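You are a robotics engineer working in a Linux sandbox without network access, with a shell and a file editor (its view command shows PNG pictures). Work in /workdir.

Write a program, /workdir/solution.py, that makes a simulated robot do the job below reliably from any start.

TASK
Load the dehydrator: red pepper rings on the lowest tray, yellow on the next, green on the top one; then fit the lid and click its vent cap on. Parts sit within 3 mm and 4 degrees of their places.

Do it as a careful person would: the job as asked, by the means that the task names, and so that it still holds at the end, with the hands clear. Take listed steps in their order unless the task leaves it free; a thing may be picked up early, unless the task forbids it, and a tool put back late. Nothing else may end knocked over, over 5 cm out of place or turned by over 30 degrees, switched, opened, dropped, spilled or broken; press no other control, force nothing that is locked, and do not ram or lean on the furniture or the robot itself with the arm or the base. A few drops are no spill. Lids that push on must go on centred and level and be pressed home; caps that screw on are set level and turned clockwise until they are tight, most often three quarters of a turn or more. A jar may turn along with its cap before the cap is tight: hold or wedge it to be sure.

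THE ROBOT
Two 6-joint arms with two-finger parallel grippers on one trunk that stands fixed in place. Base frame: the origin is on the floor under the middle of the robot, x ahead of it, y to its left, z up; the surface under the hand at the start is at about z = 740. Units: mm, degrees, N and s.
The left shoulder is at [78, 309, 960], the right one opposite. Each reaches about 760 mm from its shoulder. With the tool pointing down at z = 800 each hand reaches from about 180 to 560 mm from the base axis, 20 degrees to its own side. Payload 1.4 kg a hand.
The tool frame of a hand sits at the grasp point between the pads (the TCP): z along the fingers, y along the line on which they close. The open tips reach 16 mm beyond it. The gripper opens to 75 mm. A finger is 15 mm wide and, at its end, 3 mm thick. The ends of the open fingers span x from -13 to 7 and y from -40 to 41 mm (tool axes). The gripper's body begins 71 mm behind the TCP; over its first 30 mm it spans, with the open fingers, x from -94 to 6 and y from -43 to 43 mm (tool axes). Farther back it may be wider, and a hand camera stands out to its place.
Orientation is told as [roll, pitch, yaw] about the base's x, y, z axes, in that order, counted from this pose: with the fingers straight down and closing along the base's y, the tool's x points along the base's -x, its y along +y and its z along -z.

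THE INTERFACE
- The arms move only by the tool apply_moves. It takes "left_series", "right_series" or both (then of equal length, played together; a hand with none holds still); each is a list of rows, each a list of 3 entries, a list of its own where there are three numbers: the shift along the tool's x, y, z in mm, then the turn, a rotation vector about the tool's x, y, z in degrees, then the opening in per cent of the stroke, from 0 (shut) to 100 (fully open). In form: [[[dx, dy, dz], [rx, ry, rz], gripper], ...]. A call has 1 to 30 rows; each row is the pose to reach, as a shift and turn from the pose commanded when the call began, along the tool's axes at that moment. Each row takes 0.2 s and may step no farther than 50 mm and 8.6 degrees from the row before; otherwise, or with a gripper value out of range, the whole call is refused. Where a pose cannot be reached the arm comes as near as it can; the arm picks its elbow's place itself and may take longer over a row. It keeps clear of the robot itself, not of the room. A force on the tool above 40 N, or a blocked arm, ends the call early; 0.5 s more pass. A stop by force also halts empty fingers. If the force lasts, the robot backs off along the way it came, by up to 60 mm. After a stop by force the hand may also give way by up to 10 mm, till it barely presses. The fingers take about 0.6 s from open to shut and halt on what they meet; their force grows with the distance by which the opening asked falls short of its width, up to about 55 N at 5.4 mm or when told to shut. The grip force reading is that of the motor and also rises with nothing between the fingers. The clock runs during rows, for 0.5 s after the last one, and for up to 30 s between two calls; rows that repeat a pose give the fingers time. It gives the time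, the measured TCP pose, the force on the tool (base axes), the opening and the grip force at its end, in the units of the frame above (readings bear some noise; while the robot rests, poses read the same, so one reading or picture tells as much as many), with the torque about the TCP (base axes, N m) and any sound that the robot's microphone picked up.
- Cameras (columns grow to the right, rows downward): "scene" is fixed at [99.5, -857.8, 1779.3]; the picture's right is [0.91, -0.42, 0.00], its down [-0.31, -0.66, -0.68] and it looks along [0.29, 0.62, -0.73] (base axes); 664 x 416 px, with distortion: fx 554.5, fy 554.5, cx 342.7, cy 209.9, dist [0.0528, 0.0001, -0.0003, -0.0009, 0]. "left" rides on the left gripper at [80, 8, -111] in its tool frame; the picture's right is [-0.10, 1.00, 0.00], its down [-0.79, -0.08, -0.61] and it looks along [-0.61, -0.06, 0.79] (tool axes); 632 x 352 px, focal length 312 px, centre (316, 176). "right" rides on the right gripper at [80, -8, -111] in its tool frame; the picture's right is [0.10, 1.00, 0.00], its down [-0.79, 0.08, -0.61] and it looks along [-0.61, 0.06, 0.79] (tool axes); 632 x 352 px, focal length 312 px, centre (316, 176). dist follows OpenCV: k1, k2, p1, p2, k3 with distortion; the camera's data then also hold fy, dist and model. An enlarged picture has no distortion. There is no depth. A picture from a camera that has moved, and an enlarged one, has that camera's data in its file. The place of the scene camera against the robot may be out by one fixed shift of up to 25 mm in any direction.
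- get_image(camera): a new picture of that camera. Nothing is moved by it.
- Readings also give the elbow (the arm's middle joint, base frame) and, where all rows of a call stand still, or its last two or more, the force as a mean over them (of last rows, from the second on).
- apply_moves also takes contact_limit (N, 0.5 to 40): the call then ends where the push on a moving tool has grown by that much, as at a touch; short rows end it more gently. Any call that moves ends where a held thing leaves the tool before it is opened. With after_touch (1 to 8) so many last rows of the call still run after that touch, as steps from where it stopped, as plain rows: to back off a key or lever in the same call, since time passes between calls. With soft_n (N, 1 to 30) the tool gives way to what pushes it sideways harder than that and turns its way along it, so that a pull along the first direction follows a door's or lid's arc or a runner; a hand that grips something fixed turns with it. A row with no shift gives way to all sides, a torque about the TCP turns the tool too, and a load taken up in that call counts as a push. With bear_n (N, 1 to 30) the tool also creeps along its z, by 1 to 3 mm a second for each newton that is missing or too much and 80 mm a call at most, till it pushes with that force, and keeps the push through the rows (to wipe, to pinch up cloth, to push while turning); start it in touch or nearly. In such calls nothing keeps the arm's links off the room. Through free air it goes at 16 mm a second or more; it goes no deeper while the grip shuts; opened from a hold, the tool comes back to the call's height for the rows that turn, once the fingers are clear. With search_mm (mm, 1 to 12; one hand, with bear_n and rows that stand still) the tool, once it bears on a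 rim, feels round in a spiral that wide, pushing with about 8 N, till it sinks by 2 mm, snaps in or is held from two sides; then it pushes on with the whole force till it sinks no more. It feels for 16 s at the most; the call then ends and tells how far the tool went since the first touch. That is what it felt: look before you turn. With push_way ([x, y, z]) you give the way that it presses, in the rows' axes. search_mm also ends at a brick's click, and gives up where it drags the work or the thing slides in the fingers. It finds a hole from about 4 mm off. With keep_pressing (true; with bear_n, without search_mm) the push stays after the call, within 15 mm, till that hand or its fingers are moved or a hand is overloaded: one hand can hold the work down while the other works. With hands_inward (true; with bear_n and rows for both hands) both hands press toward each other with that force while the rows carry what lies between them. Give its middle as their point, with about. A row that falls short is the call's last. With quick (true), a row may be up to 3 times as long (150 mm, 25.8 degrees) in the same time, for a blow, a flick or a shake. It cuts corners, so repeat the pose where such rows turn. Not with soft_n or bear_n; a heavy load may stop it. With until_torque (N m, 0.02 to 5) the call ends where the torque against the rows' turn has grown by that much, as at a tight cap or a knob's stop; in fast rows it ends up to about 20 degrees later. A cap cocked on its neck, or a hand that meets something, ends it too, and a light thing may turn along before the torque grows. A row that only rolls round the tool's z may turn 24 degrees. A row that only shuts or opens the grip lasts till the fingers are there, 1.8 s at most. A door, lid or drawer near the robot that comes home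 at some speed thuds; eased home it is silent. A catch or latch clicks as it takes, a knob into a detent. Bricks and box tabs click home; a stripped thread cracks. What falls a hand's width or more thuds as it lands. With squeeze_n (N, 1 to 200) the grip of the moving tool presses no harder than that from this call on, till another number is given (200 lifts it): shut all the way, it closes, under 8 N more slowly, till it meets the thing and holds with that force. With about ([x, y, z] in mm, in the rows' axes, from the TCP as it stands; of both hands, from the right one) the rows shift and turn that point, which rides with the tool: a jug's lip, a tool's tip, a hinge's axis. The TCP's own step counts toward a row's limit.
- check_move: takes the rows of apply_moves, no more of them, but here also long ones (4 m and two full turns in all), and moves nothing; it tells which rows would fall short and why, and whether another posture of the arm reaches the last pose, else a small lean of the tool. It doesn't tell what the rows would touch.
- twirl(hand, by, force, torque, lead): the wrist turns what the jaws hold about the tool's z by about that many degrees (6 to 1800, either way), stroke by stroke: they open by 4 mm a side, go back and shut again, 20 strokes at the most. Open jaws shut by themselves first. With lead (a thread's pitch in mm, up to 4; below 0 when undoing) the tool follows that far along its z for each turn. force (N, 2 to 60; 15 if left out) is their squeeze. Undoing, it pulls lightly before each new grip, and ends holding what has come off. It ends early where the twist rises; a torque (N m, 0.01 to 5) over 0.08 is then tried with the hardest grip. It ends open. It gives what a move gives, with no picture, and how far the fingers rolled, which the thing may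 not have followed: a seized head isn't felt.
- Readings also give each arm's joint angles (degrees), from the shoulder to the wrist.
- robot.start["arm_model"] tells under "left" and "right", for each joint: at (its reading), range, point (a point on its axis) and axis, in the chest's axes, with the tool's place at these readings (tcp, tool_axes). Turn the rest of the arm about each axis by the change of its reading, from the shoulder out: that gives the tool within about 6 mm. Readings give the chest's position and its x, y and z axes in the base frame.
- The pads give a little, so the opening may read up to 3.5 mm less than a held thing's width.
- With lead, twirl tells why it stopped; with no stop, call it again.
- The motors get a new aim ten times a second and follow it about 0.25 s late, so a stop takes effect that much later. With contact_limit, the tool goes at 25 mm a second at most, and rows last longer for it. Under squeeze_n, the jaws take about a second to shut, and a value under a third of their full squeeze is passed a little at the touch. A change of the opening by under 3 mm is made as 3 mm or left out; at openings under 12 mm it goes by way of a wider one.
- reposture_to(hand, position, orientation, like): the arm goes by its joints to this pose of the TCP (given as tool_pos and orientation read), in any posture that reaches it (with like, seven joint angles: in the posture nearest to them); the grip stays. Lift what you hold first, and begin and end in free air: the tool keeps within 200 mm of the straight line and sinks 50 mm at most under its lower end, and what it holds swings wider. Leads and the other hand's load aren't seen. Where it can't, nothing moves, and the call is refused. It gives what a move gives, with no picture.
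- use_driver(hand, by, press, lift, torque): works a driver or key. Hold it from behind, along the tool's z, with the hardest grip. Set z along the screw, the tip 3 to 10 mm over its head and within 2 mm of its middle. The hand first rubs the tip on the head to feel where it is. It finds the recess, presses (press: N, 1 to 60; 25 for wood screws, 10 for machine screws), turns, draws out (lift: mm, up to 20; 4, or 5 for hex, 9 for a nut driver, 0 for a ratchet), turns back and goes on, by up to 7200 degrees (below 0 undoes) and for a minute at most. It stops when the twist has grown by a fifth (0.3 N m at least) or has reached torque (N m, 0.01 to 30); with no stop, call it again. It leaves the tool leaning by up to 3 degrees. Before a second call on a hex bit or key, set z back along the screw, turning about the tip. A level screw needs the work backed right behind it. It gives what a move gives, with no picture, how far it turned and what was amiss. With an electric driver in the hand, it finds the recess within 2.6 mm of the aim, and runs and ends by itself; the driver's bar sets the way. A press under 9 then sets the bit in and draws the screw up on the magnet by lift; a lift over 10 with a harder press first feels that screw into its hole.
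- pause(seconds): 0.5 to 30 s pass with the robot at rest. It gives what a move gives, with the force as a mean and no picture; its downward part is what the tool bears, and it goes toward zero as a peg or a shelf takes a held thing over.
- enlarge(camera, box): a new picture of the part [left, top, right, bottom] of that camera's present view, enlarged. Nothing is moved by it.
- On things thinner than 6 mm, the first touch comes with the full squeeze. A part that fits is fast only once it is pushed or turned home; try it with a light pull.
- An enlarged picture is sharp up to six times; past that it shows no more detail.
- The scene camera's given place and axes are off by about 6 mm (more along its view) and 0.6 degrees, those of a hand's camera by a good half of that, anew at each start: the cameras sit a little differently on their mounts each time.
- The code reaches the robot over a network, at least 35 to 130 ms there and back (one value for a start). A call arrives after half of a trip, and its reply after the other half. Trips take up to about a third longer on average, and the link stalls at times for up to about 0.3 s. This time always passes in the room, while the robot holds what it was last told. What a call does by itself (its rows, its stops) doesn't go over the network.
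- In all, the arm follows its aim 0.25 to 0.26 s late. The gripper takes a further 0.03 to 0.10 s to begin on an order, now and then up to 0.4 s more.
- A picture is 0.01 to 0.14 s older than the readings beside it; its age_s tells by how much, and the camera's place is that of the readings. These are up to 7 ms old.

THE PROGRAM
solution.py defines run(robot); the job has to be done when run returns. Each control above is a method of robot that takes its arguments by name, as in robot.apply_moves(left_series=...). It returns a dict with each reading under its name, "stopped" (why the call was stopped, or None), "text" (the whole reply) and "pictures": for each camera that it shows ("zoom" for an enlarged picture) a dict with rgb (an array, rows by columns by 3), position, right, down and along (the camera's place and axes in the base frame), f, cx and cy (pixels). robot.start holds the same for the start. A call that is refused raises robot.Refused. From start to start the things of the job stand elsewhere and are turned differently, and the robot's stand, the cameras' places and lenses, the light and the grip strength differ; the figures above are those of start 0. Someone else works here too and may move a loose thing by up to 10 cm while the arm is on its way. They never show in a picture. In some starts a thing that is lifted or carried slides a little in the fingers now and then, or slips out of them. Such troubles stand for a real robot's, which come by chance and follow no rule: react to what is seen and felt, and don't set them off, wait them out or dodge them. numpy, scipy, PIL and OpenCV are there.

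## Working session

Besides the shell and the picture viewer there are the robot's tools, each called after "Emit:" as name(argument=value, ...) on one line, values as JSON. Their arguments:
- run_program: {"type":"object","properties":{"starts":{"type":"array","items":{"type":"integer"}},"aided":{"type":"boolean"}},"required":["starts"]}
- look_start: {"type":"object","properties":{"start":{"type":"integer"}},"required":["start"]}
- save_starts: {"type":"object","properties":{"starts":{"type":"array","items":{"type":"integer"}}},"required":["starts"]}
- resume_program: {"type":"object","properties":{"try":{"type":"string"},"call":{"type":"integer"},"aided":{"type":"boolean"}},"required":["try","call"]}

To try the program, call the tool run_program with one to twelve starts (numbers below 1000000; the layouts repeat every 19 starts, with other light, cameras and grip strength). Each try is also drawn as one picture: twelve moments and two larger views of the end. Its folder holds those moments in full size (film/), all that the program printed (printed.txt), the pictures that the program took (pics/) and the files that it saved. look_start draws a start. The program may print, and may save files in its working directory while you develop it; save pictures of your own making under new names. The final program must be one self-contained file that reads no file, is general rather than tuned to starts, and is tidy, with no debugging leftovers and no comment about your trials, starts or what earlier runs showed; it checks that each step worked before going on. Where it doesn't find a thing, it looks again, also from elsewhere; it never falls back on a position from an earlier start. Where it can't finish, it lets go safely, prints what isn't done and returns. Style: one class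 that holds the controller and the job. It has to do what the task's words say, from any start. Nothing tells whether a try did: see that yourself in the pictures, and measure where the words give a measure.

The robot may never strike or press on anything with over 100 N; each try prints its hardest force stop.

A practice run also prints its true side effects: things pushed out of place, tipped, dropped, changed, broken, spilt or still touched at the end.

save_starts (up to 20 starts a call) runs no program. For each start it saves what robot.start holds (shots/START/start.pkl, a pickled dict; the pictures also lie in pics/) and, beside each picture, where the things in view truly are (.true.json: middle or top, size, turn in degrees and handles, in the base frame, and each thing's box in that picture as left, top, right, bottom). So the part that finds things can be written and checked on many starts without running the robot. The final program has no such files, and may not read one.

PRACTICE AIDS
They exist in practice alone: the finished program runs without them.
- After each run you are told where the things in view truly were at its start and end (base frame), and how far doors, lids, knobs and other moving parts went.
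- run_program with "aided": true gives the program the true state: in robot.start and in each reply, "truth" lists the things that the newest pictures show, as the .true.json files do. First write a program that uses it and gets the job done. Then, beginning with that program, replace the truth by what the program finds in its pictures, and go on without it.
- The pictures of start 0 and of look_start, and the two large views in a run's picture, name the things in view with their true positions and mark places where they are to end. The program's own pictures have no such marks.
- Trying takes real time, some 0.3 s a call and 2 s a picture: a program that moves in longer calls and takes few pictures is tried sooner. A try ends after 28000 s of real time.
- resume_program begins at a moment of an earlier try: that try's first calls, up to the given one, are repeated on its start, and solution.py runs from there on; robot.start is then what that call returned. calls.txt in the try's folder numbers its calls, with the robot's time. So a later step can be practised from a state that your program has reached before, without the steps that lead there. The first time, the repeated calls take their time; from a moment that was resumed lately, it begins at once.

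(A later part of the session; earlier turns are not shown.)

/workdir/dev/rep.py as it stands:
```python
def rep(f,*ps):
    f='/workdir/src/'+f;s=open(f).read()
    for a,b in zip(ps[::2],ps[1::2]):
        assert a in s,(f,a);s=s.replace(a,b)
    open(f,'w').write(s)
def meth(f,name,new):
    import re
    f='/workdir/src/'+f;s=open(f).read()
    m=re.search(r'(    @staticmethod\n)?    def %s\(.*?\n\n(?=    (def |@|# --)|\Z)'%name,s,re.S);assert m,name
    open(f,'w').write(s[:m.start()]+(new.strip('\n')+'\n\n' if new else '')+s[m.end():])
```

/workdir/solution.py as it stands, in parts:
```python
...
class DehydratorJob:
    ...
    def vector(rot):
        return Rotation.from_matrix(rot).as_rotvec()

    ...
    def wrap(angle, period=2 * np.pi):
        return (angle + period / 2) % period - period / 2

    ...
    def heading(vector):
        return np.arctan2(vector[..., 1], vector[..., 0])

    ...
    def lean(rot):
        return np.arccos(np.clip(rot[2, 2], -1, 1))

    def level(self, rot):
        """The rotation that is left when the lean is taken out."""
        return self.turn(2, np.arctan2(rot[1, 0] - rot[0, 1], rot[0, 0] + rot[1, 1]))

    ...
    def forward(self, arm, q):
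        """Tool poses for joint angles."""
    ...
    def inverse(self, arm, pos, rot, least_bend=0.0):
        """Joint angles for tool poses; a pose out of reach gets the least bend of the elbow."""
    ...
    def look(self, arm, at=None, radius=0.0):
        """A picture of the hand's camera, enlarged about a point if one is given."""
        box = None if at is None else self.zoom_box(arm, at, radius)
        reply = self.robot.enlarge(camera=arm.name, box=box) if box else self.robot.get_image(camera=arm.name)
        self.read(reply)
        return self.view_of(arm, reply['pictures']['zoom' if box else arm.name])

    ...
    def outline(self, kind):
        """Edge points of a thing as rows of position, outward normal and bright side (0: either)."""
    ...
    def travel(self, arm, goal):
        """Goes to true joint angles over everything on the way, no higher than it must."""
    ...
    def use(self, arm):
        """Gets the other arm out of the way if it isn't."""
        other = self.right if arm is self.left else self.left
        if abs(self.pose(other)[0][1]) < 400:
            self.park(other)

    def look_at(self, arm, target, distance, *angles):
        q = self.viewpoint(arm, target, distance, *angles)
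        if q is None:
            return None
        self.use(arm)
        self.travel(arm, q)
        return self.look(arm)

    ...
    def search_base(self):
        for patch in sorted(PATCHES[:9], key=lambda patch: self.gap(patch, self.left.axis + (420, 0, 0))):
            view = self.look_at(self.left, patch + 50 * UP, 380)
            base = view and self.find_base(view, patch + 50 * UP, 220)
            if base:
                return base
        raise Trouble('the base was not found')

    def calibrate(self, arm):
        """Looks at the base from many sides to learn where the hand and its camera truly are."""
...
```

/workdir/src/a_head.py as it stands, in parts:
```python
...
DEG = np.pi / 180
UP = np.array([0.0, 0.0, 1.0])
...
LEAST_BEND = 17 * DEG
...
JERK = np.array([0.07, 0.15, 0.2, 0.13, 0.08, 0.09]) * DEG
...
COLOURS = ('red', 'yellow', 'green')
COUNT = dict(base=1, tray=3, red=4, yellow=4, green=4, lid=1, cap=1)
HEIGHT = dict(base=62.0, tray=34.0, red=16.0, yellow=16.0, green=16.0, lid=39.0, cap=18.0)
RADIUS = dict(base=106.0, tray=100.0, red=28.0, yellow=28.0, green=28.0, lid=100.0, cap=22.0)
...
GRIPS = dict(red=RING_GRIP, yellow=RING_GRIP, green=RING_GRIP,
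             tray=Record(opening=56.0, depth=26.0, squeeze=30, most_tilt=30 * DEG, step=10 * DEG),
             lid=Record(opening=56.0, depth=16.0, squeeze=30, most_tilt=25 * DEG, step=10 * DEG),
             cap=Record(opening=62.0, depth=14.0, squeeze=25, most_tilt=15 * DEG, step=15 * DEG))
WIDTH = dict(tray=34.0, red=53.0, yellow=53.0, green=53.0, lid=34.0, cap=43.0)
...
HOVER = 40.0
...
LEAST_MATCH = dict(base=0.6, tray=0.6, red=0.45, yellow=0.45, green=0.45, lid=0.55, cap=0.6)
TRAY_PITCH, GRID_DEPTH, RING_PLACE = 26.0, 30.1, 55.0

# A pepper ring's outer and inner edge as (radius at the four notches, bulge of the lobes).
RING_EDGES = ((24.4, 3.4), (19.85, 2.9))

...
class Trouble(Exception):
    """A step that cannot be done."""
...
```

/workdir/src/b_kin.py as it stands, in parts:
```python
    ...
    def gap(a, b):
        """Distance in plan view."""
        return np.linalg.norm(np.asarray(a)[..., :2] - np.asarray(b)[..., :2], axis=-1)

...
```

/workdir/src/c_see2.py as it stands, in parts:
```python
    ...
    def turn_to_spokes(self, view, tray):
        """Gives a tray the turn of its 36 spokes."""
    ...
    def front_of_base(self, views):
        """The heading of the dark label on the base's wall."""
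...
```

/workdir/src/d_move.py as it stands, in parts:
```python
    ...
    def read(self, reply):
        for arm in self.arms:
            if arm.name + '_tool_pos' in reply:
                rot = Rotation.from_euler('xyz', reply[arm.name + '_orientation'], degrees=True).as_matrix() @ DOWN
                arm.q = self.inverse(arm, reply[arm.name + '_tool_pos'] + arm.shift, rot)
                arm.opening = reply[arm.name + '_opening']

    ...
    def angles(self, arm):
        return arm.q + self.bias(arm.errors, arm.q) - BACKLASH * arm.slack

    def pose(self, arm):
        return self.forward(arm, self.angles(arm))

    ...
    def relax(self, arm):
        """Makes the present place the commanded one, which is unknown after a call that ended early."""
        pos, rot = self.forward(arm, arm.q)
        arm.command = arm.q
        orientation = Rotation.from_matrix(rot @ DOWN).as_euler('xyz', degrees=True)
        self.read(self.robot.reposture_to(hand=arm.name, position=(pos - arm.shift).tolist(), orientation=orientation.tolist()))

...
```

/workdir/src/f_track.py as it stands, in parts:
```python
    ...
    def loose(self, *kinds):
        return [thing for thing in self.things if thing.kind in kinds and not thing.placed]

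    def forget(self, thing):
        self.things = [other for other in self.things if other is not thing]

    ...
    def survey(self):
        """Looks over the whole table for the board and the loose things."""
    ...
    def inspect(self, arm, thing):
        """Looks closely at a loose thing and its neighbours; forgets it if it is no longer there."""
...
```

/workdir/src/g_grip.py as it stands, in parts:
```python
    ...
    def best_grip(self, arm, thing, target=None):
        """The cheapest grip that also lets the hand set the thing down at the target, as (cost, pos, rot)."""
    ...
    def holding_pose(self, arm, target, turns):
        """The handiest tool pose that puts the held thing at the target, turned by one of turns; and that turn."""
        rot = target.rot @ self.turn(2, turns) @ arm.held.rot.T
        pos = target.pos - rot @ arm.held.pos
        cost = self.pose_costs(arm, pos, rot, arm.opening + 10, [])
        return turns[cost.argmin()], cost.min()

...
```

View /workdir/dev/lay.png

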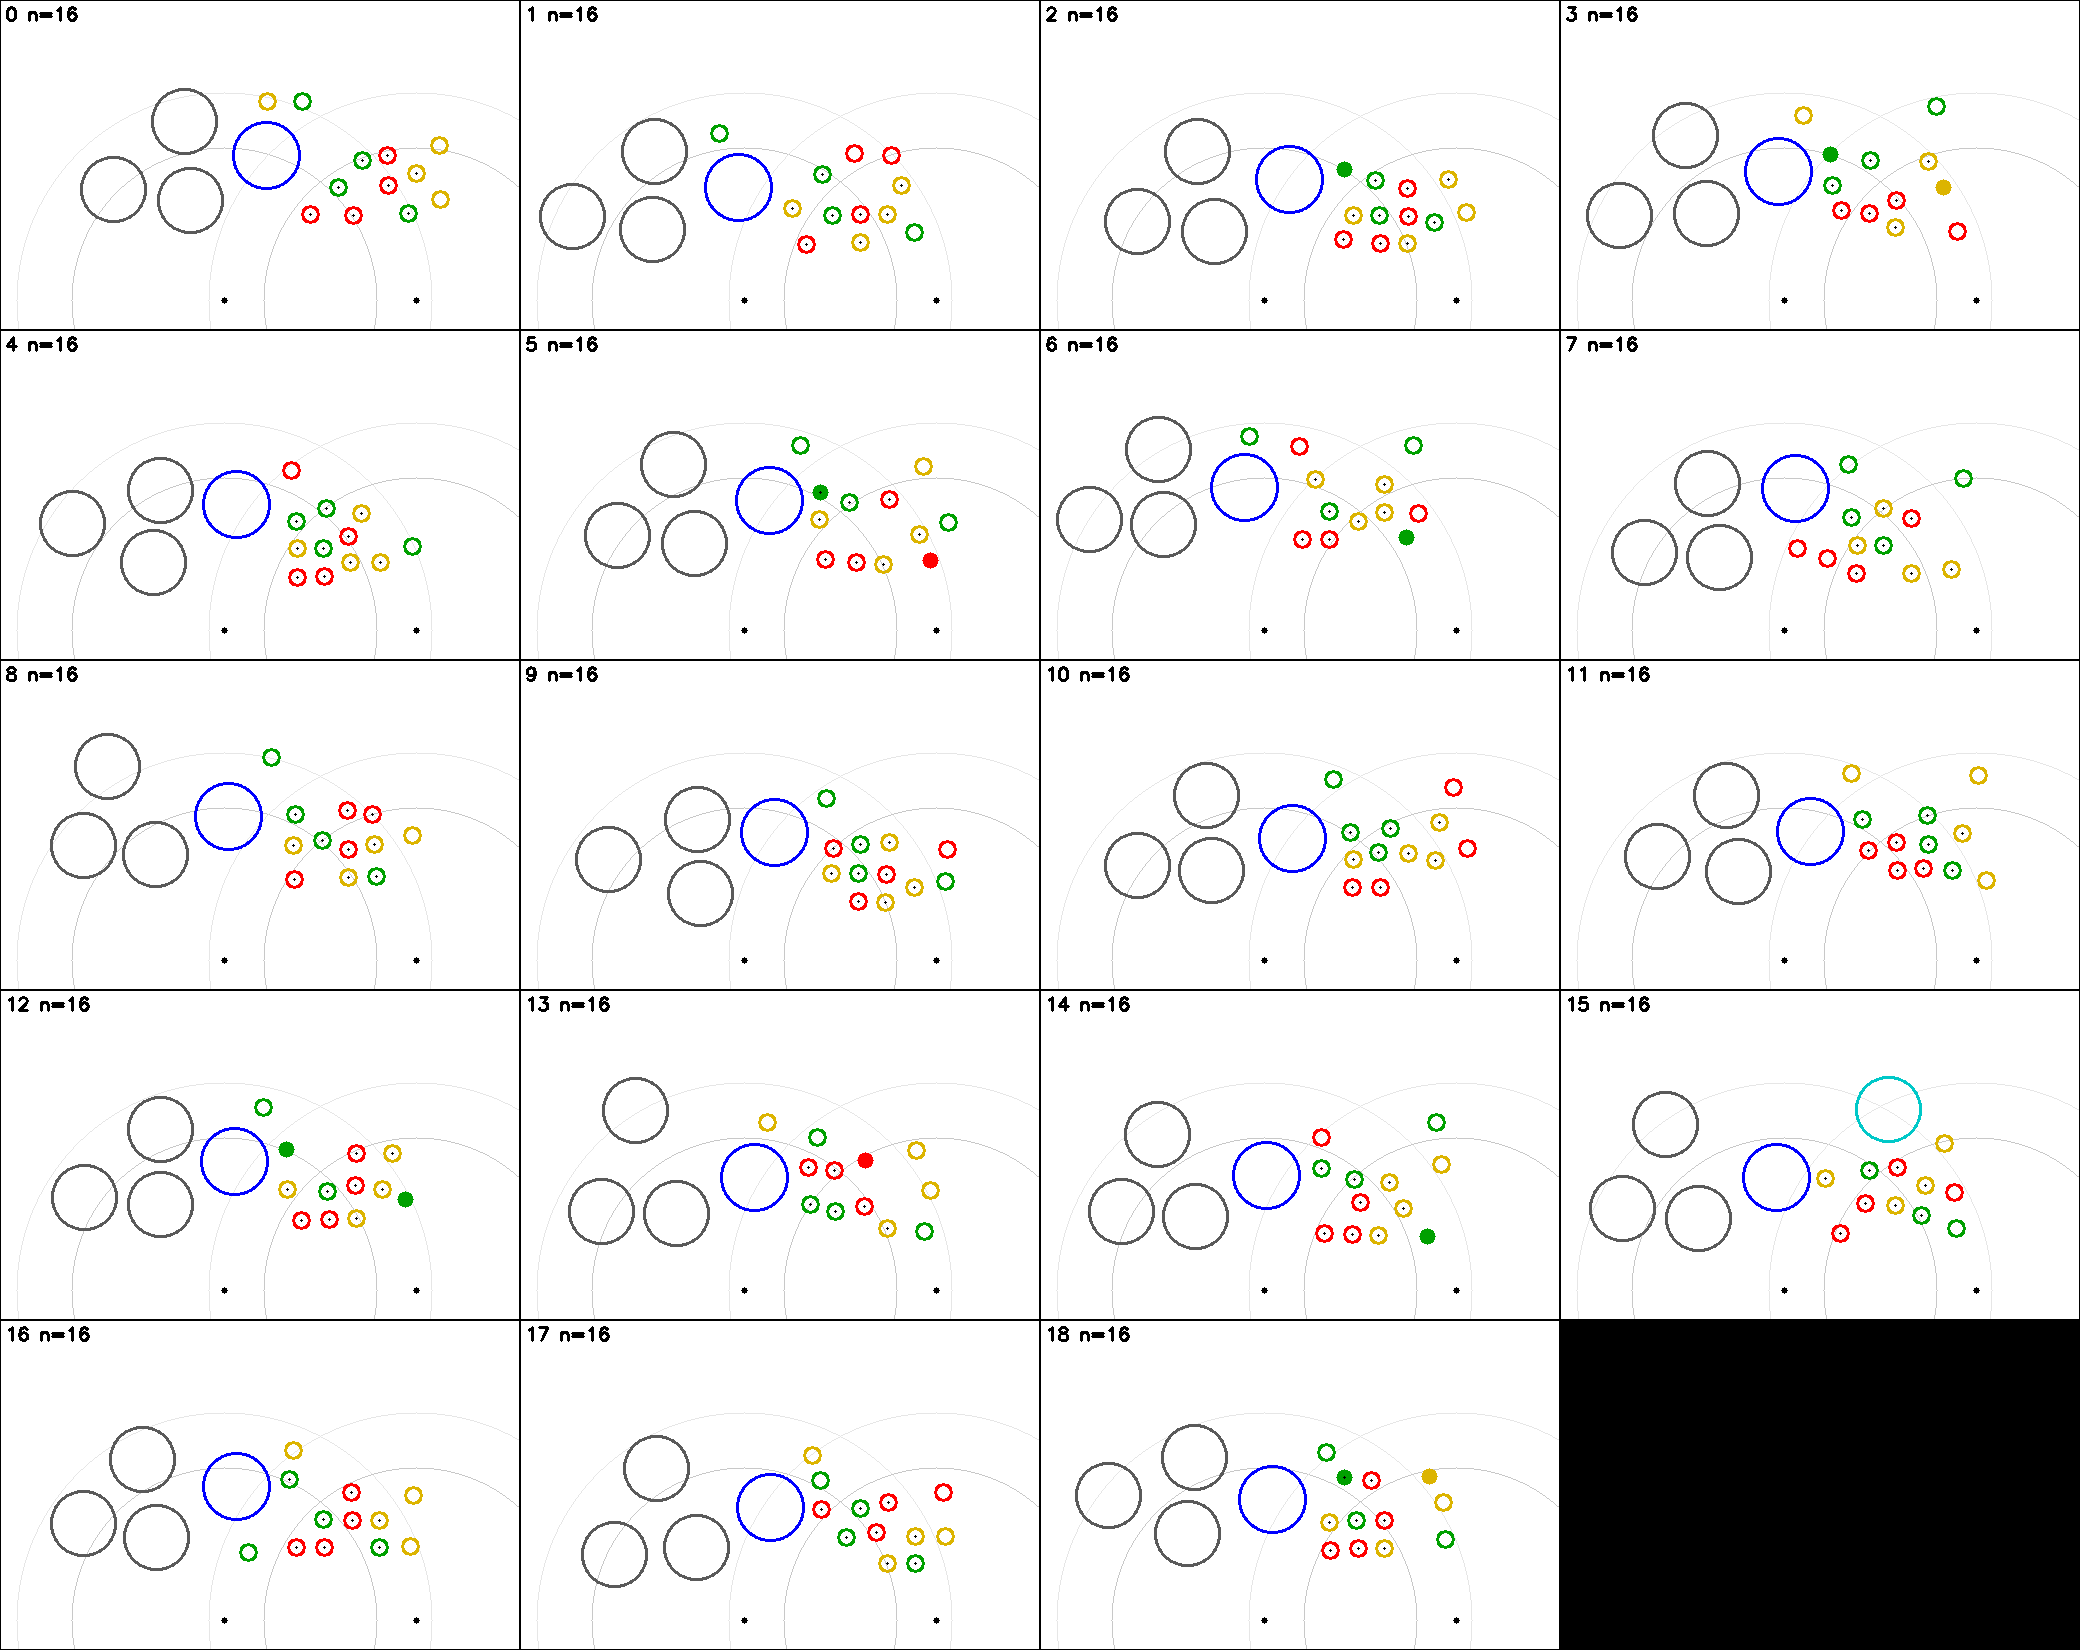

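```bash
cd /workdir/dev; cat > p1.py <<'EOF'
from rep import *
rep('a_head.py',"TRAY_PITCH, GRID_DEPTH, RING_PLACE = 26.0, 30.1, 55.0\n",
"""TRAY_PITCH, GRID_DEPTH, RING_PLACE = 26.0, 30.1, 55.0
# The label on the base's front: depths under the rim on it and on the wall beside it, and half its width.
LABEL_DEPTHS, LABEL_HALF_ANGLE = ((-22, -32, -42), (-13, -52)), 30 * DEG
""")
meth('d_move.py','settle','''
    def settle(self, arm, pos, rot, weights, about=0 * UP, within=1.0, tries=5):
        """Corrects the tool's pose with those joints that promise the smallest miss; returns the miss.

        The miss is the shift of the tool's point `about` and the turn, times the six weights."""
        for attempt in range(tries + 1):
            q = self.angles(arm)
            at, axes = self.forward(arm, q + np.vstack([np.zeros(6), 1e-4 * np.eye(6)]))
            misses = np.c_[pos - at + (rot - axes) @ about, self.vector(rot @ np.swapaxes(axes, 1, 2))] * weights
            miss, moves = misses[0], (misses[0] - misses[1:]).T / 1e-4
            if np.linalg.norm(miss) < within or attempt == tries:
                break
            least, best = miss @ miss, None
            for chosen in itertools.product((0, 1), repeat=6):
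                part = moves * chosen
                step = np.linalg.solve(part.T @ part + 100 * np.eye(6), part.T @ miss)
                expected = ((miss - part @ step) ** 2).sum() + ((part * JERK) ** 2).sum()
                if expected < least and abs(step).max() > 0.04 * DEG:
                    least, best = expected, step
            if best is None or not self.follow(arm, [q + best], pace=0.3, touching=True):
                break
        return np.linalg.norm(miss)

    def move_to(self, arm, pos, rot, **options):
        return self.follow(arm, [self.inverse(arm, pos, rot, LEAST_BEND - 5 * DEG)], pace=0.35, **options)

    def rise(self, arm, height=HOVER):
        pos, rot = self.pose(arm)
        return self.move_to(arm, pos + height * UP, rot)
''')
EOF
python3 p1.py
cat > /workdir/src/h_stack.py <<'EOF'
    # ---------------------------------------------------------------- the dehydrator

    def refit(self, view, thing, reach=6, spread=(4, 4 * DEG), turns=(0.0,)):
        """Corrects the pose of a thing from the picture; tells whether it is there."""
        found = self.locate(view, thing, reach, spread, turns)
        if found.match < LEAST_MATCH[thing.kind] or found.shown < 0.2:
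            return False
        thing.pos, thing.rot = found.pos, found.rot
        if thing.kind == 'tray':
            self.turn_to_spokes(view, thing)
        return True

    def shift_stack(self, shift):
        for thing in self.things:
            if thing.placed:
                thing.pos = thing.pos + shift

    def refit_stack(self, view):
        """Moves the idea of the dehydrator to where this picture shows its top; returns that shift."""
        top = Record(**vars(self.stack[-1]))
        if not self.refit(view, top):
            return None
        shift = top.pos - self.stack[-1].pos
        self.shift_stack(shift)
        return shift

    def turn_base(self):
        """Finds the base's turn by its label: first with both hands, then with the left one facing it."""
        def sight(arm, front, aside):
            label = self.base.pos + self.turn(2, front) @ (RADIUS['base'] - 25, 0, -20)
            turn = np.clip(self.wrap(front + np.pi - self.heading(label - arm.axis)) / DEG, -60, 60)
            view, top = self.look_at(arm, label, 260, turn + aside, 30), Record(**vars(self.stack[-1]))
            if view:
                self.refit(view, top)
            return view and (view, self.base.pos + top.pos - self.stack[-1].pos)

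        sights = [sight(arm, self.heading(arm.axis - self.base.pos), 0) for arm in self.arms[::-1]]
        front = self.front_of_base(filter(None, sights))
        sights = [sight(self.left, front, aside) for aside in (-15, 15)]
        closer = self.front_of_base(filter(None, sights))
        self.base.rot = self.turn(2, closer if abs(self.wrap(closer - front)) < 6 * DEG else front)

EOF
cat > /workdir/src/i_hand.py <<'EOF'
    # ---------------------------------------------------------------- taking and putting

    def has_hold(self, arm):
        return abs(arm.opening - WIDTH[arm.held.kind]) < 9

    def carried(self, arm):
        pos, rot = self.pose(arm)
        return Record(kind=arm.held.kind, pos=pos + rot @ arm.held.pos, rot=rot @ arm.held.rot)

    def hold(self, arm, thing):
        pos, rot = self.pose(arm)
        arm.held = Record(kind=thing.kind, pos=(thing.pos - pos) @ rot, rot=rot.T @ thing.rot)

    def refit_held(self, arm, view):
        """Measures how the thing sits in the fingers."""
        thing = self.carried(arm)
        turns = np.arange(-16, 17, 8) * DEG if RADIUS[thing.kind] < 50 else (0.0,)
        if not self.has_hold(arm) or not self.refit(view, thing, 6, (4, 6 * DEG), turns):
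            return False
        self.hold(arm, thing)
        return True

    def take(self, arm, thing, grip):
        """Grips a thing and lifts it; tells whether the hand has it."""
        def above(height):
            return thing.pos + thing.rot @ grip.pos + height * UP, thing.rot @ grip.rot

        rule = GRIPS[thing.kind]
        self.use(arm)
        arm.grip = rule.opening
        self.travel(arm, self.inverse(arm, *above(HOVER), LEAST_BEND))
        for height in (15, 0):
            if not self.refit(self.look(arm), thing) or not self.move_to(arm, *above(height)):
                self.rise(arm)
                return False
        self.settle(arm, *above(0), (0.6, 0.6, 1, 20, 20, 20), within=1.2, tries=3)
        self.set_grip(arm, 0, squeeze_n=rule.squeeze)
        self.hold(arm, thing)
        self.forget(thing)
        self.rise(arm)
        return self.refit_held(arm, self.look(arm))

    def tool_for(self, arm, target, height):
        """The tool pose that holds the thing so high over the target."""
        rot = target.rot @ arm.held.rot.T
        return target.pos + height * UP - rot @ arm.held.pos, rot

    def let_go(self, arm):
        """Opens the fingers and draws them off upward; the thing is loose again."""
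        thing, arm.held = self.carried(arm), None
        thing.placed, thing.range = False, 0.0
        self.set_grip(arm, arm.opening + 12)
        self.things.append(thing)
        self.rise(arm)
        return thing

EOF
cat > dbg.py <<'EOF'


# ======== development only
import pickle, time, os
from PIL import Image
np.set_printoptions(precision=2, suppress=True, linewidth=200)
LOG = open('log.txt', 'w')
def say(*a): print(*a, file=LOG, flush=True)
def kind_of(t):
    n = t['name']; return ([k for k in COUNT if k in n.split()[-1] or (k in COLOURS and n.startswith(k))] + [''])[0]
class Spy:
    def __init__(s, r, n=0): s.r = r; s.start = r.start; s.Refused = r.Refused; s.n = n; s.pics = 0; s.last = r.start; s.truth = r.start.get('truth'); s.time = 0
    def __getattr__(s, k):
        f = getattr(s.r, k)
        def call(**kw):
            s.n += 1; out = f(**kw); s.last = out; s.time = out.get('time_s', s.time)
            if out.get('truth'): s.truth = out['truth']
            if out.get('stopped'): say('  !! STOPPED', s.n, k, out['stopped'])
            extra = [l for l in out.get('text', '').split('\n') if l.strip() and not l.startswith(('left', 'right', 'chest', 'time'))]
            if k in ('apply_moves', 'pause') and (ALLTEXT or any(w in out.get('text', '') for w in ('as far as', 'sound', 'heard', 'click', 'thud'))): say('  !! TEXT', s.n, k, extra)
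            return out
        return call
class Dbg(DehydratorJob):
    tag = ''
    def __init__(self, robot, state=None):
        if state is None: super().__init__(Spy(robot)); return
        d = pickle.loads(state); vars(self).update(d); self.robot = Spy(robot, d['ncall'])
        self.outlines = {kind: self.outline(kind) for kind in COUNT}
    def checkpoint(self, name):
        keep = [a.sights for a in self.arms]
        for a in self.arms: a.sights = [0] * len(a.sights)
        pickle.dump({**{k: v for k, v in vars(self).items() if k not in ('robot', 'outlines')}, 'ncall': self.robot.n}, open('ck_%s.pkl' % name, 'wb'))
        for a, k in zip(self.arms, keep): a.sights = k
        say('CHECKPOINT', name, 'call', self.robot.n, 'time', self.robot.time)
    def view_of(self, arm, picture):
        v = super().view_of(arm, picture); r = self.robot; r.pics += 1; v.id = r.pics
        pickle.dump(dict(pic={k: x for k, x in picture.items() if k != 'rgb'}, png=cv2.imencode('.png', picture['rgb'])[1],
                         arm=Record(**{k: x for k, x in vars(arm).items() if k not in ('sights',)}), nsights=len(arm.sights),
                         things=self.things, stack=self.stack, board=self.board,
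                         truth=r.last.get('truth'), tag=self.tag, call=r.n), open('v%03d.pkl' % r.pics, 'wb'))
        return v
    def true(self, kind, near):
        c = [t for t in (self.robot.truth or []) if kind_of(t) == kind]
        if not c: return None
        t = min(c, key=lambda t: np.linalg.norm(np.array(t['centre']) + HEIGHT[kind] / 2 * UP - near))
        return Record(pos=np.array(t['centre']) + HEIGHT[kind] / 2 * UP, yaw=t['yaw'], tilt=t['tilt'])
    def show(self, t):
        return '%s %s yaw %.1f lean %.1f' % (t.kind, t.pos.round(1), self.heading(self.level(t.rot)[:, 0]) / DEG, self.lean(t.rot) / DEG)
    def locate(self, view, thing, reach, *a, **k):
        f = super().locate(view, thing, reach, *a, **k); self.last_fit = f; return f
    def refit(self, view, thing, *a, **k):
        p0 = thing.pos; ok = super().refit(view, thing, *a, **k); f = self.last_fit; t = self.true(thing.kind, thing.pos)
        say('   refit v%d' % view.id, self.show(thing), 'd', (f.pos - p0).round(1), 'm %.2f s %.2f' % (f.match, f.shown), '' if ok else 'FAIL', t and ('| true %s %s %s' % (t.pos, t.yaw, t.tilt)) or '')
        return ok
    def settle(self, arm, pos, rot, *a, **k):
        n = self.robot.n; m = super().settle(arm, pos, rot, *a, **k)
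        say('   settle', self.robot.n - n, 'calls, miss %.2f' % m, (self.pose(arm)[0] - pos).round(1), (self.vector(self.pose(arm)[1] @ rot.T) / DEG).round(1)); return m
    def set_grip(self, arm, opening, **k):
        super().set_grip(arm, opening, **k); say('   grip', self.robot.n, opening, '->', arm.opening, self.robot.last.get(arm.name + '_grip_force'))
    def follow(self, arm, path, pace=1.0, **kw):
        q0 = self.angles(arm); ok = super().follow(arm, path, pace, **kw)
        prev = path[-2] if len(path) > 1 else q0
        if VERBOSE or not ok: say('    mv', self.robot.n, arm.name[0], 'dq', ((path[-1] - prev) / DEG).round(1), 'err', (self.angles(arm) - path[-1]) / DEG, 'xyz', (self.pose(arm)[0] - self.forward(arm, path[-1])[0]).round(1), '' if ok else 'FAIL')
        return ok
VERBOSE = True
ALLTEXT = False
STATE = None
EOF
cat > /workdir/mk.sh <<'EOF'
#!/bin/bash
# usage: mk.sh [experiment [checkpoint file]]
cd /workdir; cat src/[a-y]_*.py > solution.py
if [ -n "$1" ]; then cat dev/dbg.py >> solution.py
  if [ -n "$2" ]; then python3 -c "
import sys,base64,pickle
b=open('$2','rb').read();print('import base64;STATE=base64.b64decode(%r)'%base64.b64encode(b));print('call',pickle.loads(b)['ncall'],file=sys.stderr)" >> solution.py; fi
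  cat dev/$1.py >> solution.py
else cat src/z_*.py >> solution.py; fi
python3 -m py_compile solution.py && echo built
EOF
cat > /workdir/src/j_job.py <<'EOF'
    # ---------------------------------------------------------------- the job

    def prepare(self):
        """Calibrates both arms and finds all things."""
        for arm in self.arms:
            self.relax(arm)
        self.base = self.search_base()
        self.base.placed = True
        self.things = [self.base]
        for arm in self.arms:
            if not self.calibrate(arm) and not self.calibrate(arm):
                raise Trouble(f'the {arm.name} arm could not be calibrated')
        self.stack, self.card_foot = [self.base], self.base.pos[0] + 170
        self.survey()
        self.turn_base()

EOF
cat > x4.py <<'EOF'
VERBOSE=False
class X(Dbg):
    def main(s):
        s.prepare()
        say('base',s.show(s.base),[ (t['centre'],t['yaw']) for t in s.robot.start['truth'] if 'base' in t['name']],s.card_foot,s.board)
        for t in s.things: say(s.show(t))
        s.checkpoint('prep')
def run(robot): X(robot,STATE).main()
EOF
cd /workdir; ./mk.sh x4
```

```text
built
```

Emit:
run_program(starts=[4,0,8,6], aided=true)

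```text
start 4: the program ran to its end; ended at 116 s after 74 calls; force stops 0; side effects: none; picture: runs/013_start4/film.png
truly, at the start (base frame, mm): dehydrator base middle [454.0, 262.0, 771.0], turned -95.0 degrees; drying tray middle [275.0, 519.0, 757.0], turned 5.0 degrees; red pepper ring middle [355.0, -89.0, 758.0], turned -171.0 degrees; red pepper ring middle [230.0, -15.0, 758.0], turned 24.0 degrees; red pepper ring middle [561.0, 88.0, 748.0], turned -54.0 degrees; red pepper ring middle [228.0, 71.0, 758.0], turned 54.0 degrees; drying tray middle [396.0, 772.0, 757.0], turned 94.0 degrees; yellow pepper ring middle [316.0, 71.0, 758.0], turned 83.0 degrees; yellow pepper ring middle [272.0, -189.0, 758.0], turned -46.0 degrees; yellow pepper ring middle [273.0, -94.0, 758.0], turned 81.0 degrees; yellow pepper ring middle [428.0, -129.0, 758.0], turned -77.0 degrees; drying tray middle [499.0, 500.0, 757.0], turned -1.0 degrees; green pepper ring middle [442.0, -19.0, 758.0], turned -151.0 degrees; green pepper ring middle [322.0, -290.0, 748.0], turned -13.0 degrees; green pepper ring middle [402.0, 73.0, 758.0], turned 79.0 degrees; green pepper ring middle [318.0, -12.0, 758.0], turned 66.0 degrees
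truly, at the end (base frame, mm): dehydrator base middle [454.0, 262.0, 771.0], turned -95.0 degrees; drying tray middle [275.0, 519.0, 757.0], turned 5.0 degrees; red pepper ring middle [355.0, -89.0, 758.0], turned -171.0 degrees; red pepper ring middle [230.0, -15.0, 758.0], turned 24.0 degrees; red pepper ring middle [561.0, 88.0, 748.0], turned -54.0 degrees; red pepper ring middle [228.0, 71.0, 758.0], turned 54.0 degrees; drying tray middle [396.0, 772.0, 757.0], turned 94.0 degrees; yellow pepper ring middle [316.0, 71.0, 758.0], turned 83.0 degrees; yellow pepper ring middle [272.0, -189.0, 758.0], turned -46.0 degrees; yellow pepper ring middle [273.0, -94.0, 758.0], turned 81.0 degrees; yellow pepper ring middle [428.0, -129.0, 758.0], turned -77.0 degrees; drying tray middle [499.0, 500.0, 757.0], turned -1.0 degrees; green pepper ring middle [442.0, -19.0, 758.0], turned -151.0 degrees; green pepper ring middle [322.0, -290.0, 748.0], turned -13.0 degrees; green pepper ring middle [402.0, 73.0, 758.0], turned 79.0 degrees; green pepper ring middle [318.0, -12.0, 758.0], turned 66.0 degrees

start 0: the program ran to its end; ended at 218 s after 121 calls; force stops 0; side effects: none; picture: runs/013_start0/film.png
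truly, at the start (base frame, mm): dehydrator base middle [513.0, 168.0, 771.0], turned -90.0 degrees; drying tray middle [374.0, 406.0, 757.0], turned -4.0 degrees; red pepper ring middle [420.0, -213.0, 758.0], turned 95.0 degrees; red pepper ring middle [327.0, -104.0, 758.0], turned 25.0 degrees; red pepper ring middle [515.0, -211.0, 758.0], turned -164.0 degrees; red pepper ring middle [331.0, 30.0, 758.0], turned -35.0 degrees; drying tray middle [408.0, 646.0, 757.0], turned 7.0 degrees; yellow pepper ring middle [684.0, 164.0, 748.0], turned 42.0 degrees; yellow pepper ring middle [459.0, -300.0, 758.0], turned -155.0 degrees; yellow pepper ring middle [376.0, -375.0, 748.0], turned -81.0 degrees; yellow pepper ring middle [546.0, -372.0, 748.0], turned -77.0 degrees; drying tray middle [619.0, 422.0, 757.0], turned 5.0 degrees; green pepper ring middle [683.0, 56.0, 748.0], turned -60.0 degrees; green pepper ring middle [333.0, -275.0, 758.0], turned 35.0 degrees; green pepper ring middle [413.0, -58.0, 758.0], turned 1.0 degrees; green pepper ring middle [500.0, -133.0, 758.0], turned 165.0 degrees
truly, at the end (base frame, mm): dehydrator base middle [513.0, 168.0, 771.0], turned -90.0 degrees; drying tray middle [374.0, 406.0, 757.0], turned -4.0 degrees; red pepper ring middle [420.0, -213.0, 758.0], turned 95.0 degrees; red pepper ring middle [327.0, -104.0, 758.0], turned 25.0 degrees; red pepper ring middle [515.0, -211.0, 758.0], turned -164.0 degrees; drying tray middle [408.0, 646.0, 757.0], turned 7.0 degrees; yellow pepper ring middle [684.0, 164.0, 748.0], turned 42.0 degrees; yellow pepper ring middle [459.0, -300.0, 758.0], turned -155.0 degrees; yellow pepper ring middle [376.0, -375.0, 748.0], turned -81.0 degrees; yellow pepper ring middle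 [546.0, -372.0, 748.0], turned -77.0 degrees; drying tray middle [619.0, 422.0, 757.0], turned 5.0 degrees; green pepper ring middle [683.0, 56.0, 748.0], turned -60.0 degrees; green pepper ring middle [333.0, -275.0, 758.0], turned 35.0 degrees; green pepper ring middle [413.0, -58.0, 758.0], turned 1.0 degrees; dehydrator lid middle [744.0, -228.0, 759.0], turned -40.0 degrees; vent cap middle [315.0, 195.0, 749.0], turned -120.0 degrees

start 8: the program ran to its end; ended at 123 s after 74 calls; force stops 0; side effects: none; picture: runs/013_start8/film.png
truly, at the start (base frame, mm): dehydrator base middle [511.0, 286.0, 771.0], turned -91.0 degrees; drying tray middle [393.0, 513.0, 757.0], turned 0.0 degrees; red pepper ring middle [407.0, -89.0, 758.0], turned 11.0 degrees; red pepper ring middle [517.0, -164.0, 758.0], turned -5.0 degrees; red pepper ring middle [531.0, -85.0, 758.0], turned 165.0 degrees; red pepper ring middle [315.0, 80.0, 758.0], turned 55.0 degrees; drying tray middle [419.0, 739.0, 757.0], turned 7.0 degrees; yellow pepper ring middle [419.0, 83.0, 758.0], turned 129.0 degrees; yellow pepper ring middle [451.0, -288.0, 748.0], turned 27.0 degrees; yellow pepper ring middle [320.0, -90.0, 758.0], turned 37.0 degrees; yellow pepper ring middle [422.0, -170.0, 758.0], turned 148.0 degrees; drying tray middle [666.0, 665.0, 757.0], turned -171.0 degrees; green pepper ring middle [516.0, 77.0, 758.0], turned -62.0 degrees; green pepper ring middle [323.0, -177.0, 758.0], turned 35.0 degrees; green pepper ring middle [696.0, 152.0, 748.0], turned 85.0 degrees; green pepper ring middle [435.0, -8.0, 758.0], turned -100.0 degrees
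truly, at the end (base frame, mm): dehydrator base middle [511.0, 286.0, 771.0], turned -91.0 degrees; drying tray middle [393.0, 513.0, 757.0], turned 0.0 degrees; red pepper ring middle [407.0, -89.0, 758.0], turned 11.0 degrees; red pepper ring middle [517.0, -164.0, 758.0], turned -5.0 degrees; red pepper ring middle [315.0, 80.0, 758.0], turned 55.0 degrees; drying tray middle [419.0, 739.0, 757.0], turned 7.0 degrees; yellow pepper ring middle [419.0, 83.0, 758.0], turned 129.0 degrees; yellow pepper ring middle [451.0, -288.0, 748.0], turned 27.0 degrees; yellow pepper ring middle [320.0, -90.0, 758.0], turned 37.0 degrees; yellow pepper ring middle [422.0, -170.0, 758.0], turned 148.0 degrees; drying tray middle [666.0, 665.0, 757.0], turned -171.0 degrees; green pepper ring middle [516.0, 77.0, 758.0], turned -62.0 degrees; green pepper ring middle [323.0, -177.0, 758.0], turned 35.0 degrees; green pepper ring middle [696.0, 152.0, 748.0], turned 85.0 degrees; green pepper ring middle [435.0, -8.0, 758.0], turned -100.0 degrees; dehydrator lid middle [707.0, -87.0, 759.0], turned -12.0 degrees

start 6: the program ran to its end; ended at 162 s after 96 calls; force stops 0; side effects: none; picture: runs/013_start6/film.png
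truly, at the start (base frame, mm): dehydrator base middle [509.0, 362.0, 771.0], turned -89.0 degrees; drying tray middle [393.0, 613.0, 757.0], turned 0.0 degrees; red pepper ring middle [635.0, 190.0, 748.0], turned -65.0 degrees; red pepper ring middle [345.0, 95.0, 758.0], turned 23.0 degrees; red pepper ring middle [427.0, -183.0, 748.0], turned 82.0 degrees; red pepper ring middle [345.0, 181.0, 758.0], turned 53.0 degrees; drying tray middle [408.0, 846.0, 757.0], turned 7.0 degrees; yellow pepper ring middle [534.0, 138.0, 758.0], turned 65.0 degrees; yellow pepper ring middle [430.0, -77.0, 758.0], turned 25.0 degrees; yellow pepper ring middle [401.0, 4.0, 758.0], turned 98.0 degrees; yellow pepper ring middle [517.0, -78.0, 758.0], turned 40.0 degrees; drying tray middle [626.0, 630.0, 757.0], turned 14.0 degrees; green pepper ring middle [640.0, -166.0, 748.0], turned 50.0 degrees; green pepper ring middle [351.0, -144.0, 754.0], turned -12.0 degrees; green pepper ring middle [668.0, 345.0, 748.0], turned -29.0 degrees; green pepper ring middle [433.0, 96.0, 758.0], turned 64.0 degrees
truly, at the end (base frame, mm): dehydrator base middle [509.0, 362.0, 771.0], turned -89.0 degrees; drying tray middle [393.0, 613.0, 757.0], turned 0.0 degrees; red pepper ring middle [635.0, 190.0, 748.0], turned -65.0 degrees; red pepper ring middle [345.0, 95.0, 758.0], turned 23.0 degrees; red pepper ring middle [427.0, -183.0, 748.0], turned 82.0 degrees; red pepper ring middle [345.0, 181.0, 758.0], turned 53.0 degrees; drying tray middle [408.0, 846.0, 757.0], turned 7.0 degrees; yellow pepper ring middle [534.0, 138.0, 758.0], turned 65.0 degrees; yellow pepper ring middle [430.0, -77.0, 758.0], turned 25.0 degrees; yellow pepper ring middle [401.0, 4.0, 758.0],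 turned 98.0 degrees; yellow pepper ring middle [517.0, -78.0, 758.0], turned 40.0 degrees; drying tray middle [626.0, 630.0, 757.0], turned 14.0 degrees; green pepper ring middle [640.0, -166.0, 748.0], turned 50.0 degrees; green pepper ring middle [351.0, -144.0, 754.0], turned -12.0 degrees; green pepper ring middle [668.0, 345.0, 748.0], turned -29.0 degrees; green pepper ring middle [433.0, 96.0, 758.0], turned 64.0 degrees
```

```bash
cd /workdir; for s in 4 0 8 6; do echo "== $s"; cat runs/013_start$s/printed.txt | head -5; cut -c1-170 runs/013_start$s/log.txt; done; head -8 runs/013_start4/calls.txt; tail -2 runs/013_start4/calls.txt; ls runs/013_start4 | head -60 | tr '\n' ' '
```

```text
== 4
   refit v31 base [465.  261.9 803.2] yaw -0.0 lean 0.3 d [ 4.1 -1.2  1.2] m 0.97 s 0.87  | true [454. 262. 802.] -95.0 0
   refit v32 base [462.6 263.5 802.3] yaw -0.0 lean 0.3 d [1.7 0.4 0.4] m 0.96 s 0.85  | true [454. 262. 802.] -95.0 0
   refit v33 base [462.7 262.7 802.9] yaw -0.0 lean 0.0 d [ 1.7 -0.3  0.9] m 0.96 s 0.85  | true [454. 262. 802.] -95.0 0
   refit v34 base [463.8 261.8 803.2] yaw 0.0 lean 0.1 d [ 2.9 -1.2  1.3] m 0.95 s 0.85  | true [454. 262. 802.] -95.0 0
base base [460.9 263.  802. ] yaw 175.5 lean 0.0 [([454.0, 262.0, 771.0], -95.0)] 649.9306074340768 [[ 188.  122.]
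 [ 188. -238.]
 [ 452. -238.]
 [ 452.  122.]]
base [460.9 263.  802. ] yaw 175.5 lean 0.0
yellow [ 428.8 -132.2  765.2] yaw 12.4 lean 1.0
green [ 325.7 -291.2  755.3] yaw -12.6 lean 0.5
red [360.7 -83.  765.5] yaw 8.7 lean 0.7
yellow [278.6 -88.5 765.1] yaw -8.4 lean 0.3
yellow [ 275.  -190.5  765.1] yaw -45.3 lean 1.0
red [564.9  80.1 755.1] yaw 36.0 lean 0.8
lid [ 639.9 -133.2  777. ] yaw -0.0 lean 0.6
green [406.4  72.4 765.9] yaw -10.0 lean 0.5
green [446.4 -19.  764.9] yaw 30.2 lean 1.0
yellow [320.6  70.7 765.1] yaw -6.3 lean 0.6
green [323.8  -6.1 765.9] yaw -22.9 lean 0.0
red [235.4  70.4 765. ] yaw -36.5 lean 0.4
red [234.9 -10.  765.7] yaw 24.0 lean 0.4
tray [507.7 501.5 774.1] yaw 0.0 lean 0.6
cap [273.6 248.7 760.3] yaw 16.0 lean 1.3
tray [281.8 524.5 775. ] yaw 0.0 lean 1.0
tray [406.5 774.  777.9] yaw -0.0 lean 0.6
CHECKPOINT prep call 74 time 116.0
== 0
   refit v45 base [504.6 173.8 802.8] yaw -0.0 lean 0.2 d [ 3.5 -0.9  0.8] m 0.95 s 0.84  | true [513. 168. 802.] -90.0 0
   refit v46 base [502.1 175.3 804. ] yaw 0.0 lean 0.0 d [1.  0.6 2.1] m 0.98 s 0.83  | true [513. 168. 802.] -90.0 0
   refit v47 base [501.5 173.2 804.6] yaw 0.0 lean 0.1 d [ 0.4 -1.5  2.6] m 0.98 s 0.86  | true [513. 168. 802.] -90.0 0
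   refit v48 base [500.3 171.9 804.3] yaw 0.0 lean 0.2 d [-0.8 -2.8  2.4] m 0.98 s 0.86  | true [513. 168. 802.] -90.0 0
base base [501.1 174.7 802. ] yaw -179.5 lean 0.0 [([513.0, 168.0, 771.0], -90.0)] 734.0855181978418 [[ 265.18   29.27]
 [ 289.35 -328.4 ]
 [ 557.91 -310.25]
 [ 533.74   47.42]]
base [501.1 174.7 802. ] yaw -179.5 lean 0.0
lid [ 739.5 -219.6  776.9] yaw -0.0 lean 0.5
green [407.7 -60.1 765.6] yaw 1.6 lean 0.4
green [ 494.3 -133.3  765. ] yaw -14.7 lean 0.9
yellow [ 459.  -298.4  765.4] yaw 24.9 lean 0.5
red [ 513.7 -204.4  765.9] yaw 19.6 lean 0.2
red [ 418.3 -209.   765.7] yaw 6.0 lean 1.0
green [ 334.2 -273.   765.9] yaw 38.4 lean 0.2
red [ 323.1 -106.8  765.1] yaw 26.3 lean 0.9
green [673.   59.3 755.7] yaw 33.3 lean 0.3
cap [302.5 198.4 759.3] yaw 17.7 lean 1.8
yellow [671.  179.9 755.7] yaw -47.7 lean 0.3
tray [601.9 434.7 773.6] yaw 0.0 lean 0.4
tray [357.6 413.5 775.6] yaw 0.0 lean 0.5
tray [387.5 659.4 776.6] yaw 0.0 lean 1.1
red [323.5  39.7 756.8] yaw -32.2 lean 1.2
green [721.8  54.6 756.1] yaw 31.0 lean 0.5
yellow [ 548.9 -367.7  755.9] yaw 15.0 lean 0.1
yellow [ 380.3 -372.1  756. ] yaw 10.6 lean 0.1
CHECKPOINT prep call 121 time 217.8
== 8
   refit v31 base [511.3 283.6 802.8] yaw 0.0 lean 0.1 d [ 2.9 -2.6  0.9] m 0.95 s 0.85  | true [511. 286. 802.] -91.0 0
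   refit v32 base [510.  287.5 801.9] yaw -0.0 lean 0.2 d [ 1.6  1.2 -0.1] m 0.93 s 0.85  | true [511. 286. 802.] -91.0 0
   refit v33 base [510.1 285.6 802.6] yaw -0.0 lean 0.0 d [ 1.7 -0.7  0.6] m 0.94 s 0.87  | true [511. 286. 802.] -91.0 0
   refit v34 base [510.9 286.4 802.5] yaw -0.0 lean 0.1 d [2.5 0.2 0.5] m 0.93 s 0.86  | true [511. 286. 802.] -91.0 0
base base [508.4 286.2 801.9] yaw 179.0 lean 0.0 [([511.0, 286.0, 771.0], -91.0)] 745.3783583575184 [[ 262.2   130.97]
 [ 268.63 -229.49]
 [ 536.55 -224.7 ]
 [ 530.11  135.75]]
base [508.4 286.2 801.9] yaw 179.0 lean 0.0
lid [702.1 -92.4 777. ] yaw -0.0 lean 0.4
red [525.7 -85.2 765.7] yaw -14.1 lean 0.2
yellow [ 443.8 -289.8  755.7] yaw 27.2 lean 0.4
red [ 508.7 -167.1  765.7] yaw -7.1 lean 0.5
red [402.7 -83.5 765.4] yaw 12.6 lean 0.5
yellow [ 414.5 -173.1  765. ] yaw -31.7 lean 1.1
yellow [316.3 -85.5 765.3] yaw 35.9 lean 0.5
green [ 316.1 -175.4  766.2] yaw 35.0 lean 0.4
green [510.1  69.6 764.7] yaw 28.4 lean 1.2
green [694.4 156.9 755.9] yaw -3.5 lean 0.1
yellow [414.6  82.7 765.3] yaw -50.8 lean 0.2
red [310.7  79.4 765.7] yaw -34.7 lean 0.4
green [431.   -8.5 765. ] yaw -9.8 lean 0.9
cap [332.1 269.6 760.5] yaw 38.2 lean 2.2
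tray [391.  517.4 773.7] yaw 0.0 lean 0.9
tray [664.5 664.8 776.4] yaw 0.0 lean 0.6
tray [417.2 740.4 776.8] yaw 0.0 lean 0.5
CHECKPOINT prep call 74 time 123.1
== 6
   refit v41 base [522.5 359.7 802.7] yaw 0.0 lean 0.2 d [ 2.7 -1.6  0.8] m 0.96 s 0.91  | true [509. 362. 802.] -89.0 0
   refit v42 base [520.9 363.9 801.9] yaw -0.0 lean 0.1 d [ 1.1  2.6 -0. ] m 0.94 s 0.85  | true [509. 362. 802.] -89.0 0
   refit v43 base [521.2 362.3 802.8] yaw -0.0 lean 0.1 d [1.4 1.  0.8] m 0.95 s 0.86  | true [509. 362. 802.] -89.0 0
   refit v44 base [521.4 361.5 802.1] yaw 0.0 lean 0.1 d [1.6 0.2 0.2] m 0.94 s 0.86  | true [509. 362. 802.] -89.0 0
base base [519.8 361.3 802. ] yaw -179.0 lean 0.0 [([509.0, 362.0, 771.0], -89.0)] 752.7741154261619 [[ 308. -138.]
 [ 576. -138.]
 [ 576.  230.]
 [ 308.  230.]]
base [519.8 361.3 802. ] yaw -179.0 lean 0.0
green [ 647.8 -162.   755.3] yaw -39.1 lean 0.5
yellow [527.9 -71.6 764.8] yaw -48.3 lean 1.2
yellow [436.2 -78.4 765.4] yaw 27.3 lean 0.1
red [ 436.8 -184.8  755.3] yaw -8.2 lean 0.4
yellow [542.8 125.1 765.1] yaw -22.5 lean 1.6
red [645.6 187.7 755.8] yaw 25.0 lean 0.2
lid [704.9  10.2 775.2] yaw 0.0 lean 0.6
red [352.9 187.2 765.9] yaw -37.0 lean 0.6
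green [444.8  84.2 764.7] yaw -24.5 lean 1.4
red [353.8  99.2 766. ] yaw 23.2 lean 0.6
yellow [411.5   8.7 765.6] yaw 8.6 lean 0.7
cap [358.9 449.4 759.2] yaw 28.4 lean 1.8
tray [635.6 634.2 776.7] yaw 0.0 lean 0.2
tray [402.5 617.8 775.1] yaw 0.0 lean 0.7
tray [422.6 846.6 776.8] yaw -0.0 lean 0.5
green [678.8 343.3 755.8] yaw -30.3 lean 0.2
green [ 359.2 -148.   755.9] yaw -13.5 lean 0.1
CHECKPOINT prep call 96 time 162.2
1 0.8 s reposture_to
2 1.5 s reposture_to
3 5.1 s apply_moves
4 7.4 s apply_moves
5 7.5 s get_image
6 9.3 s apply_moves
7 9.3 s get_image
8 12.4 s apply_moves
73 116.0 s apply_moves
74 116.1 s get_image
calls.txt ck_prep.pkl film film.png log.txt pics printed.txt solution.py v001.pkl v002.pkl v003.pkl v004.pkl v005.pkl v006.pkl v007.pkl v008.pkl v009.pkl v010.pkl v011.pkl v012.pkl v013.pkl v014.pkl v015.pkl v016.pkl v017.pkl v018.pkl v019.pkl v020.pkl v021.pkl v022.pkl v023.pkl v024.pkl v025.pkl v026.pkl v027.pkl v028.pkl v029.pkl v030.pkl v031.pkl v032.pkl v033.pkl v034.pkl 
```

```bash
cd /workdir; cat > dev/x5.py <<'EOF'
class X(Dbg):
    def main(s):
        a=s.left
        t=min(s.loose('tray'),key=lambda t:s.gap(t.pos,a.axis+(420,0,0)))
        say('inspect',s.inspect(a,t),s.show(t))
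        s.refit(s.look(a),t)
        v=s.look_at(a,s.base.pos,230);say('stack',s.refit_stack(v))
        tg=Record(kind='tray',pos=s.base.pos+26*UP,rot=s.base.rot)
        g=s.best_grip(a,t,tg);say('grip',g.cost,g.pos)
        say('take',s.take(a,t,g),a.held.pos)
        turn,c=s.holding_pose(a,tg,np.arange(36)*10*DEG);say(turn/DEG,c)
        tg.rot=tg.rot@s.turn(2,turn)
        s.travel(a,s.inverse(a,*s.tool_for(a,tg,HOVER)))
        v=s.look(a);s.refit_held(a,v);say(a.held.pos)
        s.refit(v,Record(**vars(s.base)))
        s.move_to(a,*s.tool_for(a,tg,12));s.settle(a,*s.tool_for(a,tg,12),(1,1,.3,70,70,20),a.held.pos)
        v=s.look(a);s.refit_held(a,v);say(a.held.pos);s.refit(v,Record(**vars(s.base)))
        s.checkpoint('above')
        s.move_to(a,*s.tool_for(a,tg,-2),touching=True)
        v=s.look(a);s.refit_held(a,v);say(a.held.pos,tg.pos)
        t=s.let_go(a);s.refit(s.look(a),t)
        v=s.look_at(a,s.base.pos,230);s.refit(v,t)
        s.checkpoint('end')
def run(robot): X(robot,STATE).main()
EOF
./mk.sh x5 runs/013_start4/ck_prep.pkl
```

```text
builtcall 74
```

Emit:
resume_program(try="013_start4", call=74, aided=true)

```text
start 4: the program ran to its end; ended at 156 s after 31 calls; force stops 0; side effects: none; picture: runs/014_start4/film.png
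truly, at the start (base frame, mm): dehydrator base middle [454.0, 262.0, 771.0], turned -95.0 degrees; drying tray middle [275.0, 519.0, 757.0], turned 5.0 degrees; red pepper ring middle [355.0, -89.0, 758.0], turned -171.0 degrees; red pepper ring middle [230.0, -15.0, 758.0], turned 24.0 degrees; red pepper ring middle [561.0, 88.0, 748.0], turned -54.0 degrees; red pepper ring middle [228.0, 71.0, 758.0], turned 54.0 degrees; drying tray middle [396.0, 772.0, 757.0], turned 94.0 degrees; yellow pepper ring middle [316.0, 71.0, 758.0], turned 83.0 degrees; yellow pepper ring middle [272.0, -189.0, 758.0], turned -46.0 degrees; yellow pepper ring middle [273.0, -94.0, 758.0], turned 81.0 degrees; yellow pepper ring middle [428.0, -129.0, 758.0], turned -77.0 degrees; drying tray middle [499.0, 500.0, 757.0], turned -1.0 degrees; green pepper ring middle [442.0, -19.0, 758.0], turned -151.0 degrees; green pepper ring middle [322.0, -290.0, 748.0], turned -13.0 degrees; green pepper ring middle [402.0, 73.0, 758.0], turned 79.0 degrees; green pepper ring middle [318.0, -12.0, 758.0], turned 66.0 degrees
truly, at the end (base frame, mm): dehydrator base middle [454.0, 262.0, 771.0], turned -95.0 degrees; drying tray middle [275.0, 519.0, 757.0], turned 5.0 degrees; red pepper ring middle [355.0, -89.0, 758.0], turned -171.0 degrees; red pepper ring middle [230.0, -15.0, 758.0], turned 24.0 degrees; red pepper ring middle [561.0, 88.0, 748.0], turned -54.0 degrees; red pepper ring middle [228.0, 71.0, 758.0], turned 54.0 degrees; drying tray middle [396.0, 772.0, 757.0], turned 94.0 degrees; yellow pepper ring middle [316.0, 71.0, 758.0], turned 83.0 degrees; yellow pepper ring middle [272.0, -189.0, 758.0], turned -46.0 degrees; yellow pepper ring middle [273.0, -94.0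, 758.0], turned 81.0 degrees; yellow pepper ring middle [428.0, -129.0, 758.0], turned -77.0 degrees; drying tray middle [453.0, 263.0, 812.0], turned -24.0 degrees; green pepper ring middle [442.0, -19.0, 758.0], turned -151.0 degrees; green pepper ring middle [322.0, -290.0, 748.0], turned -13.0 degrees; green pepper ring middle [402.0, 73.0, 758.0], turned 79.0 degrees; green pepper ring middle [318.0, -12.0, 758.0], turned 66.0 degrees
```

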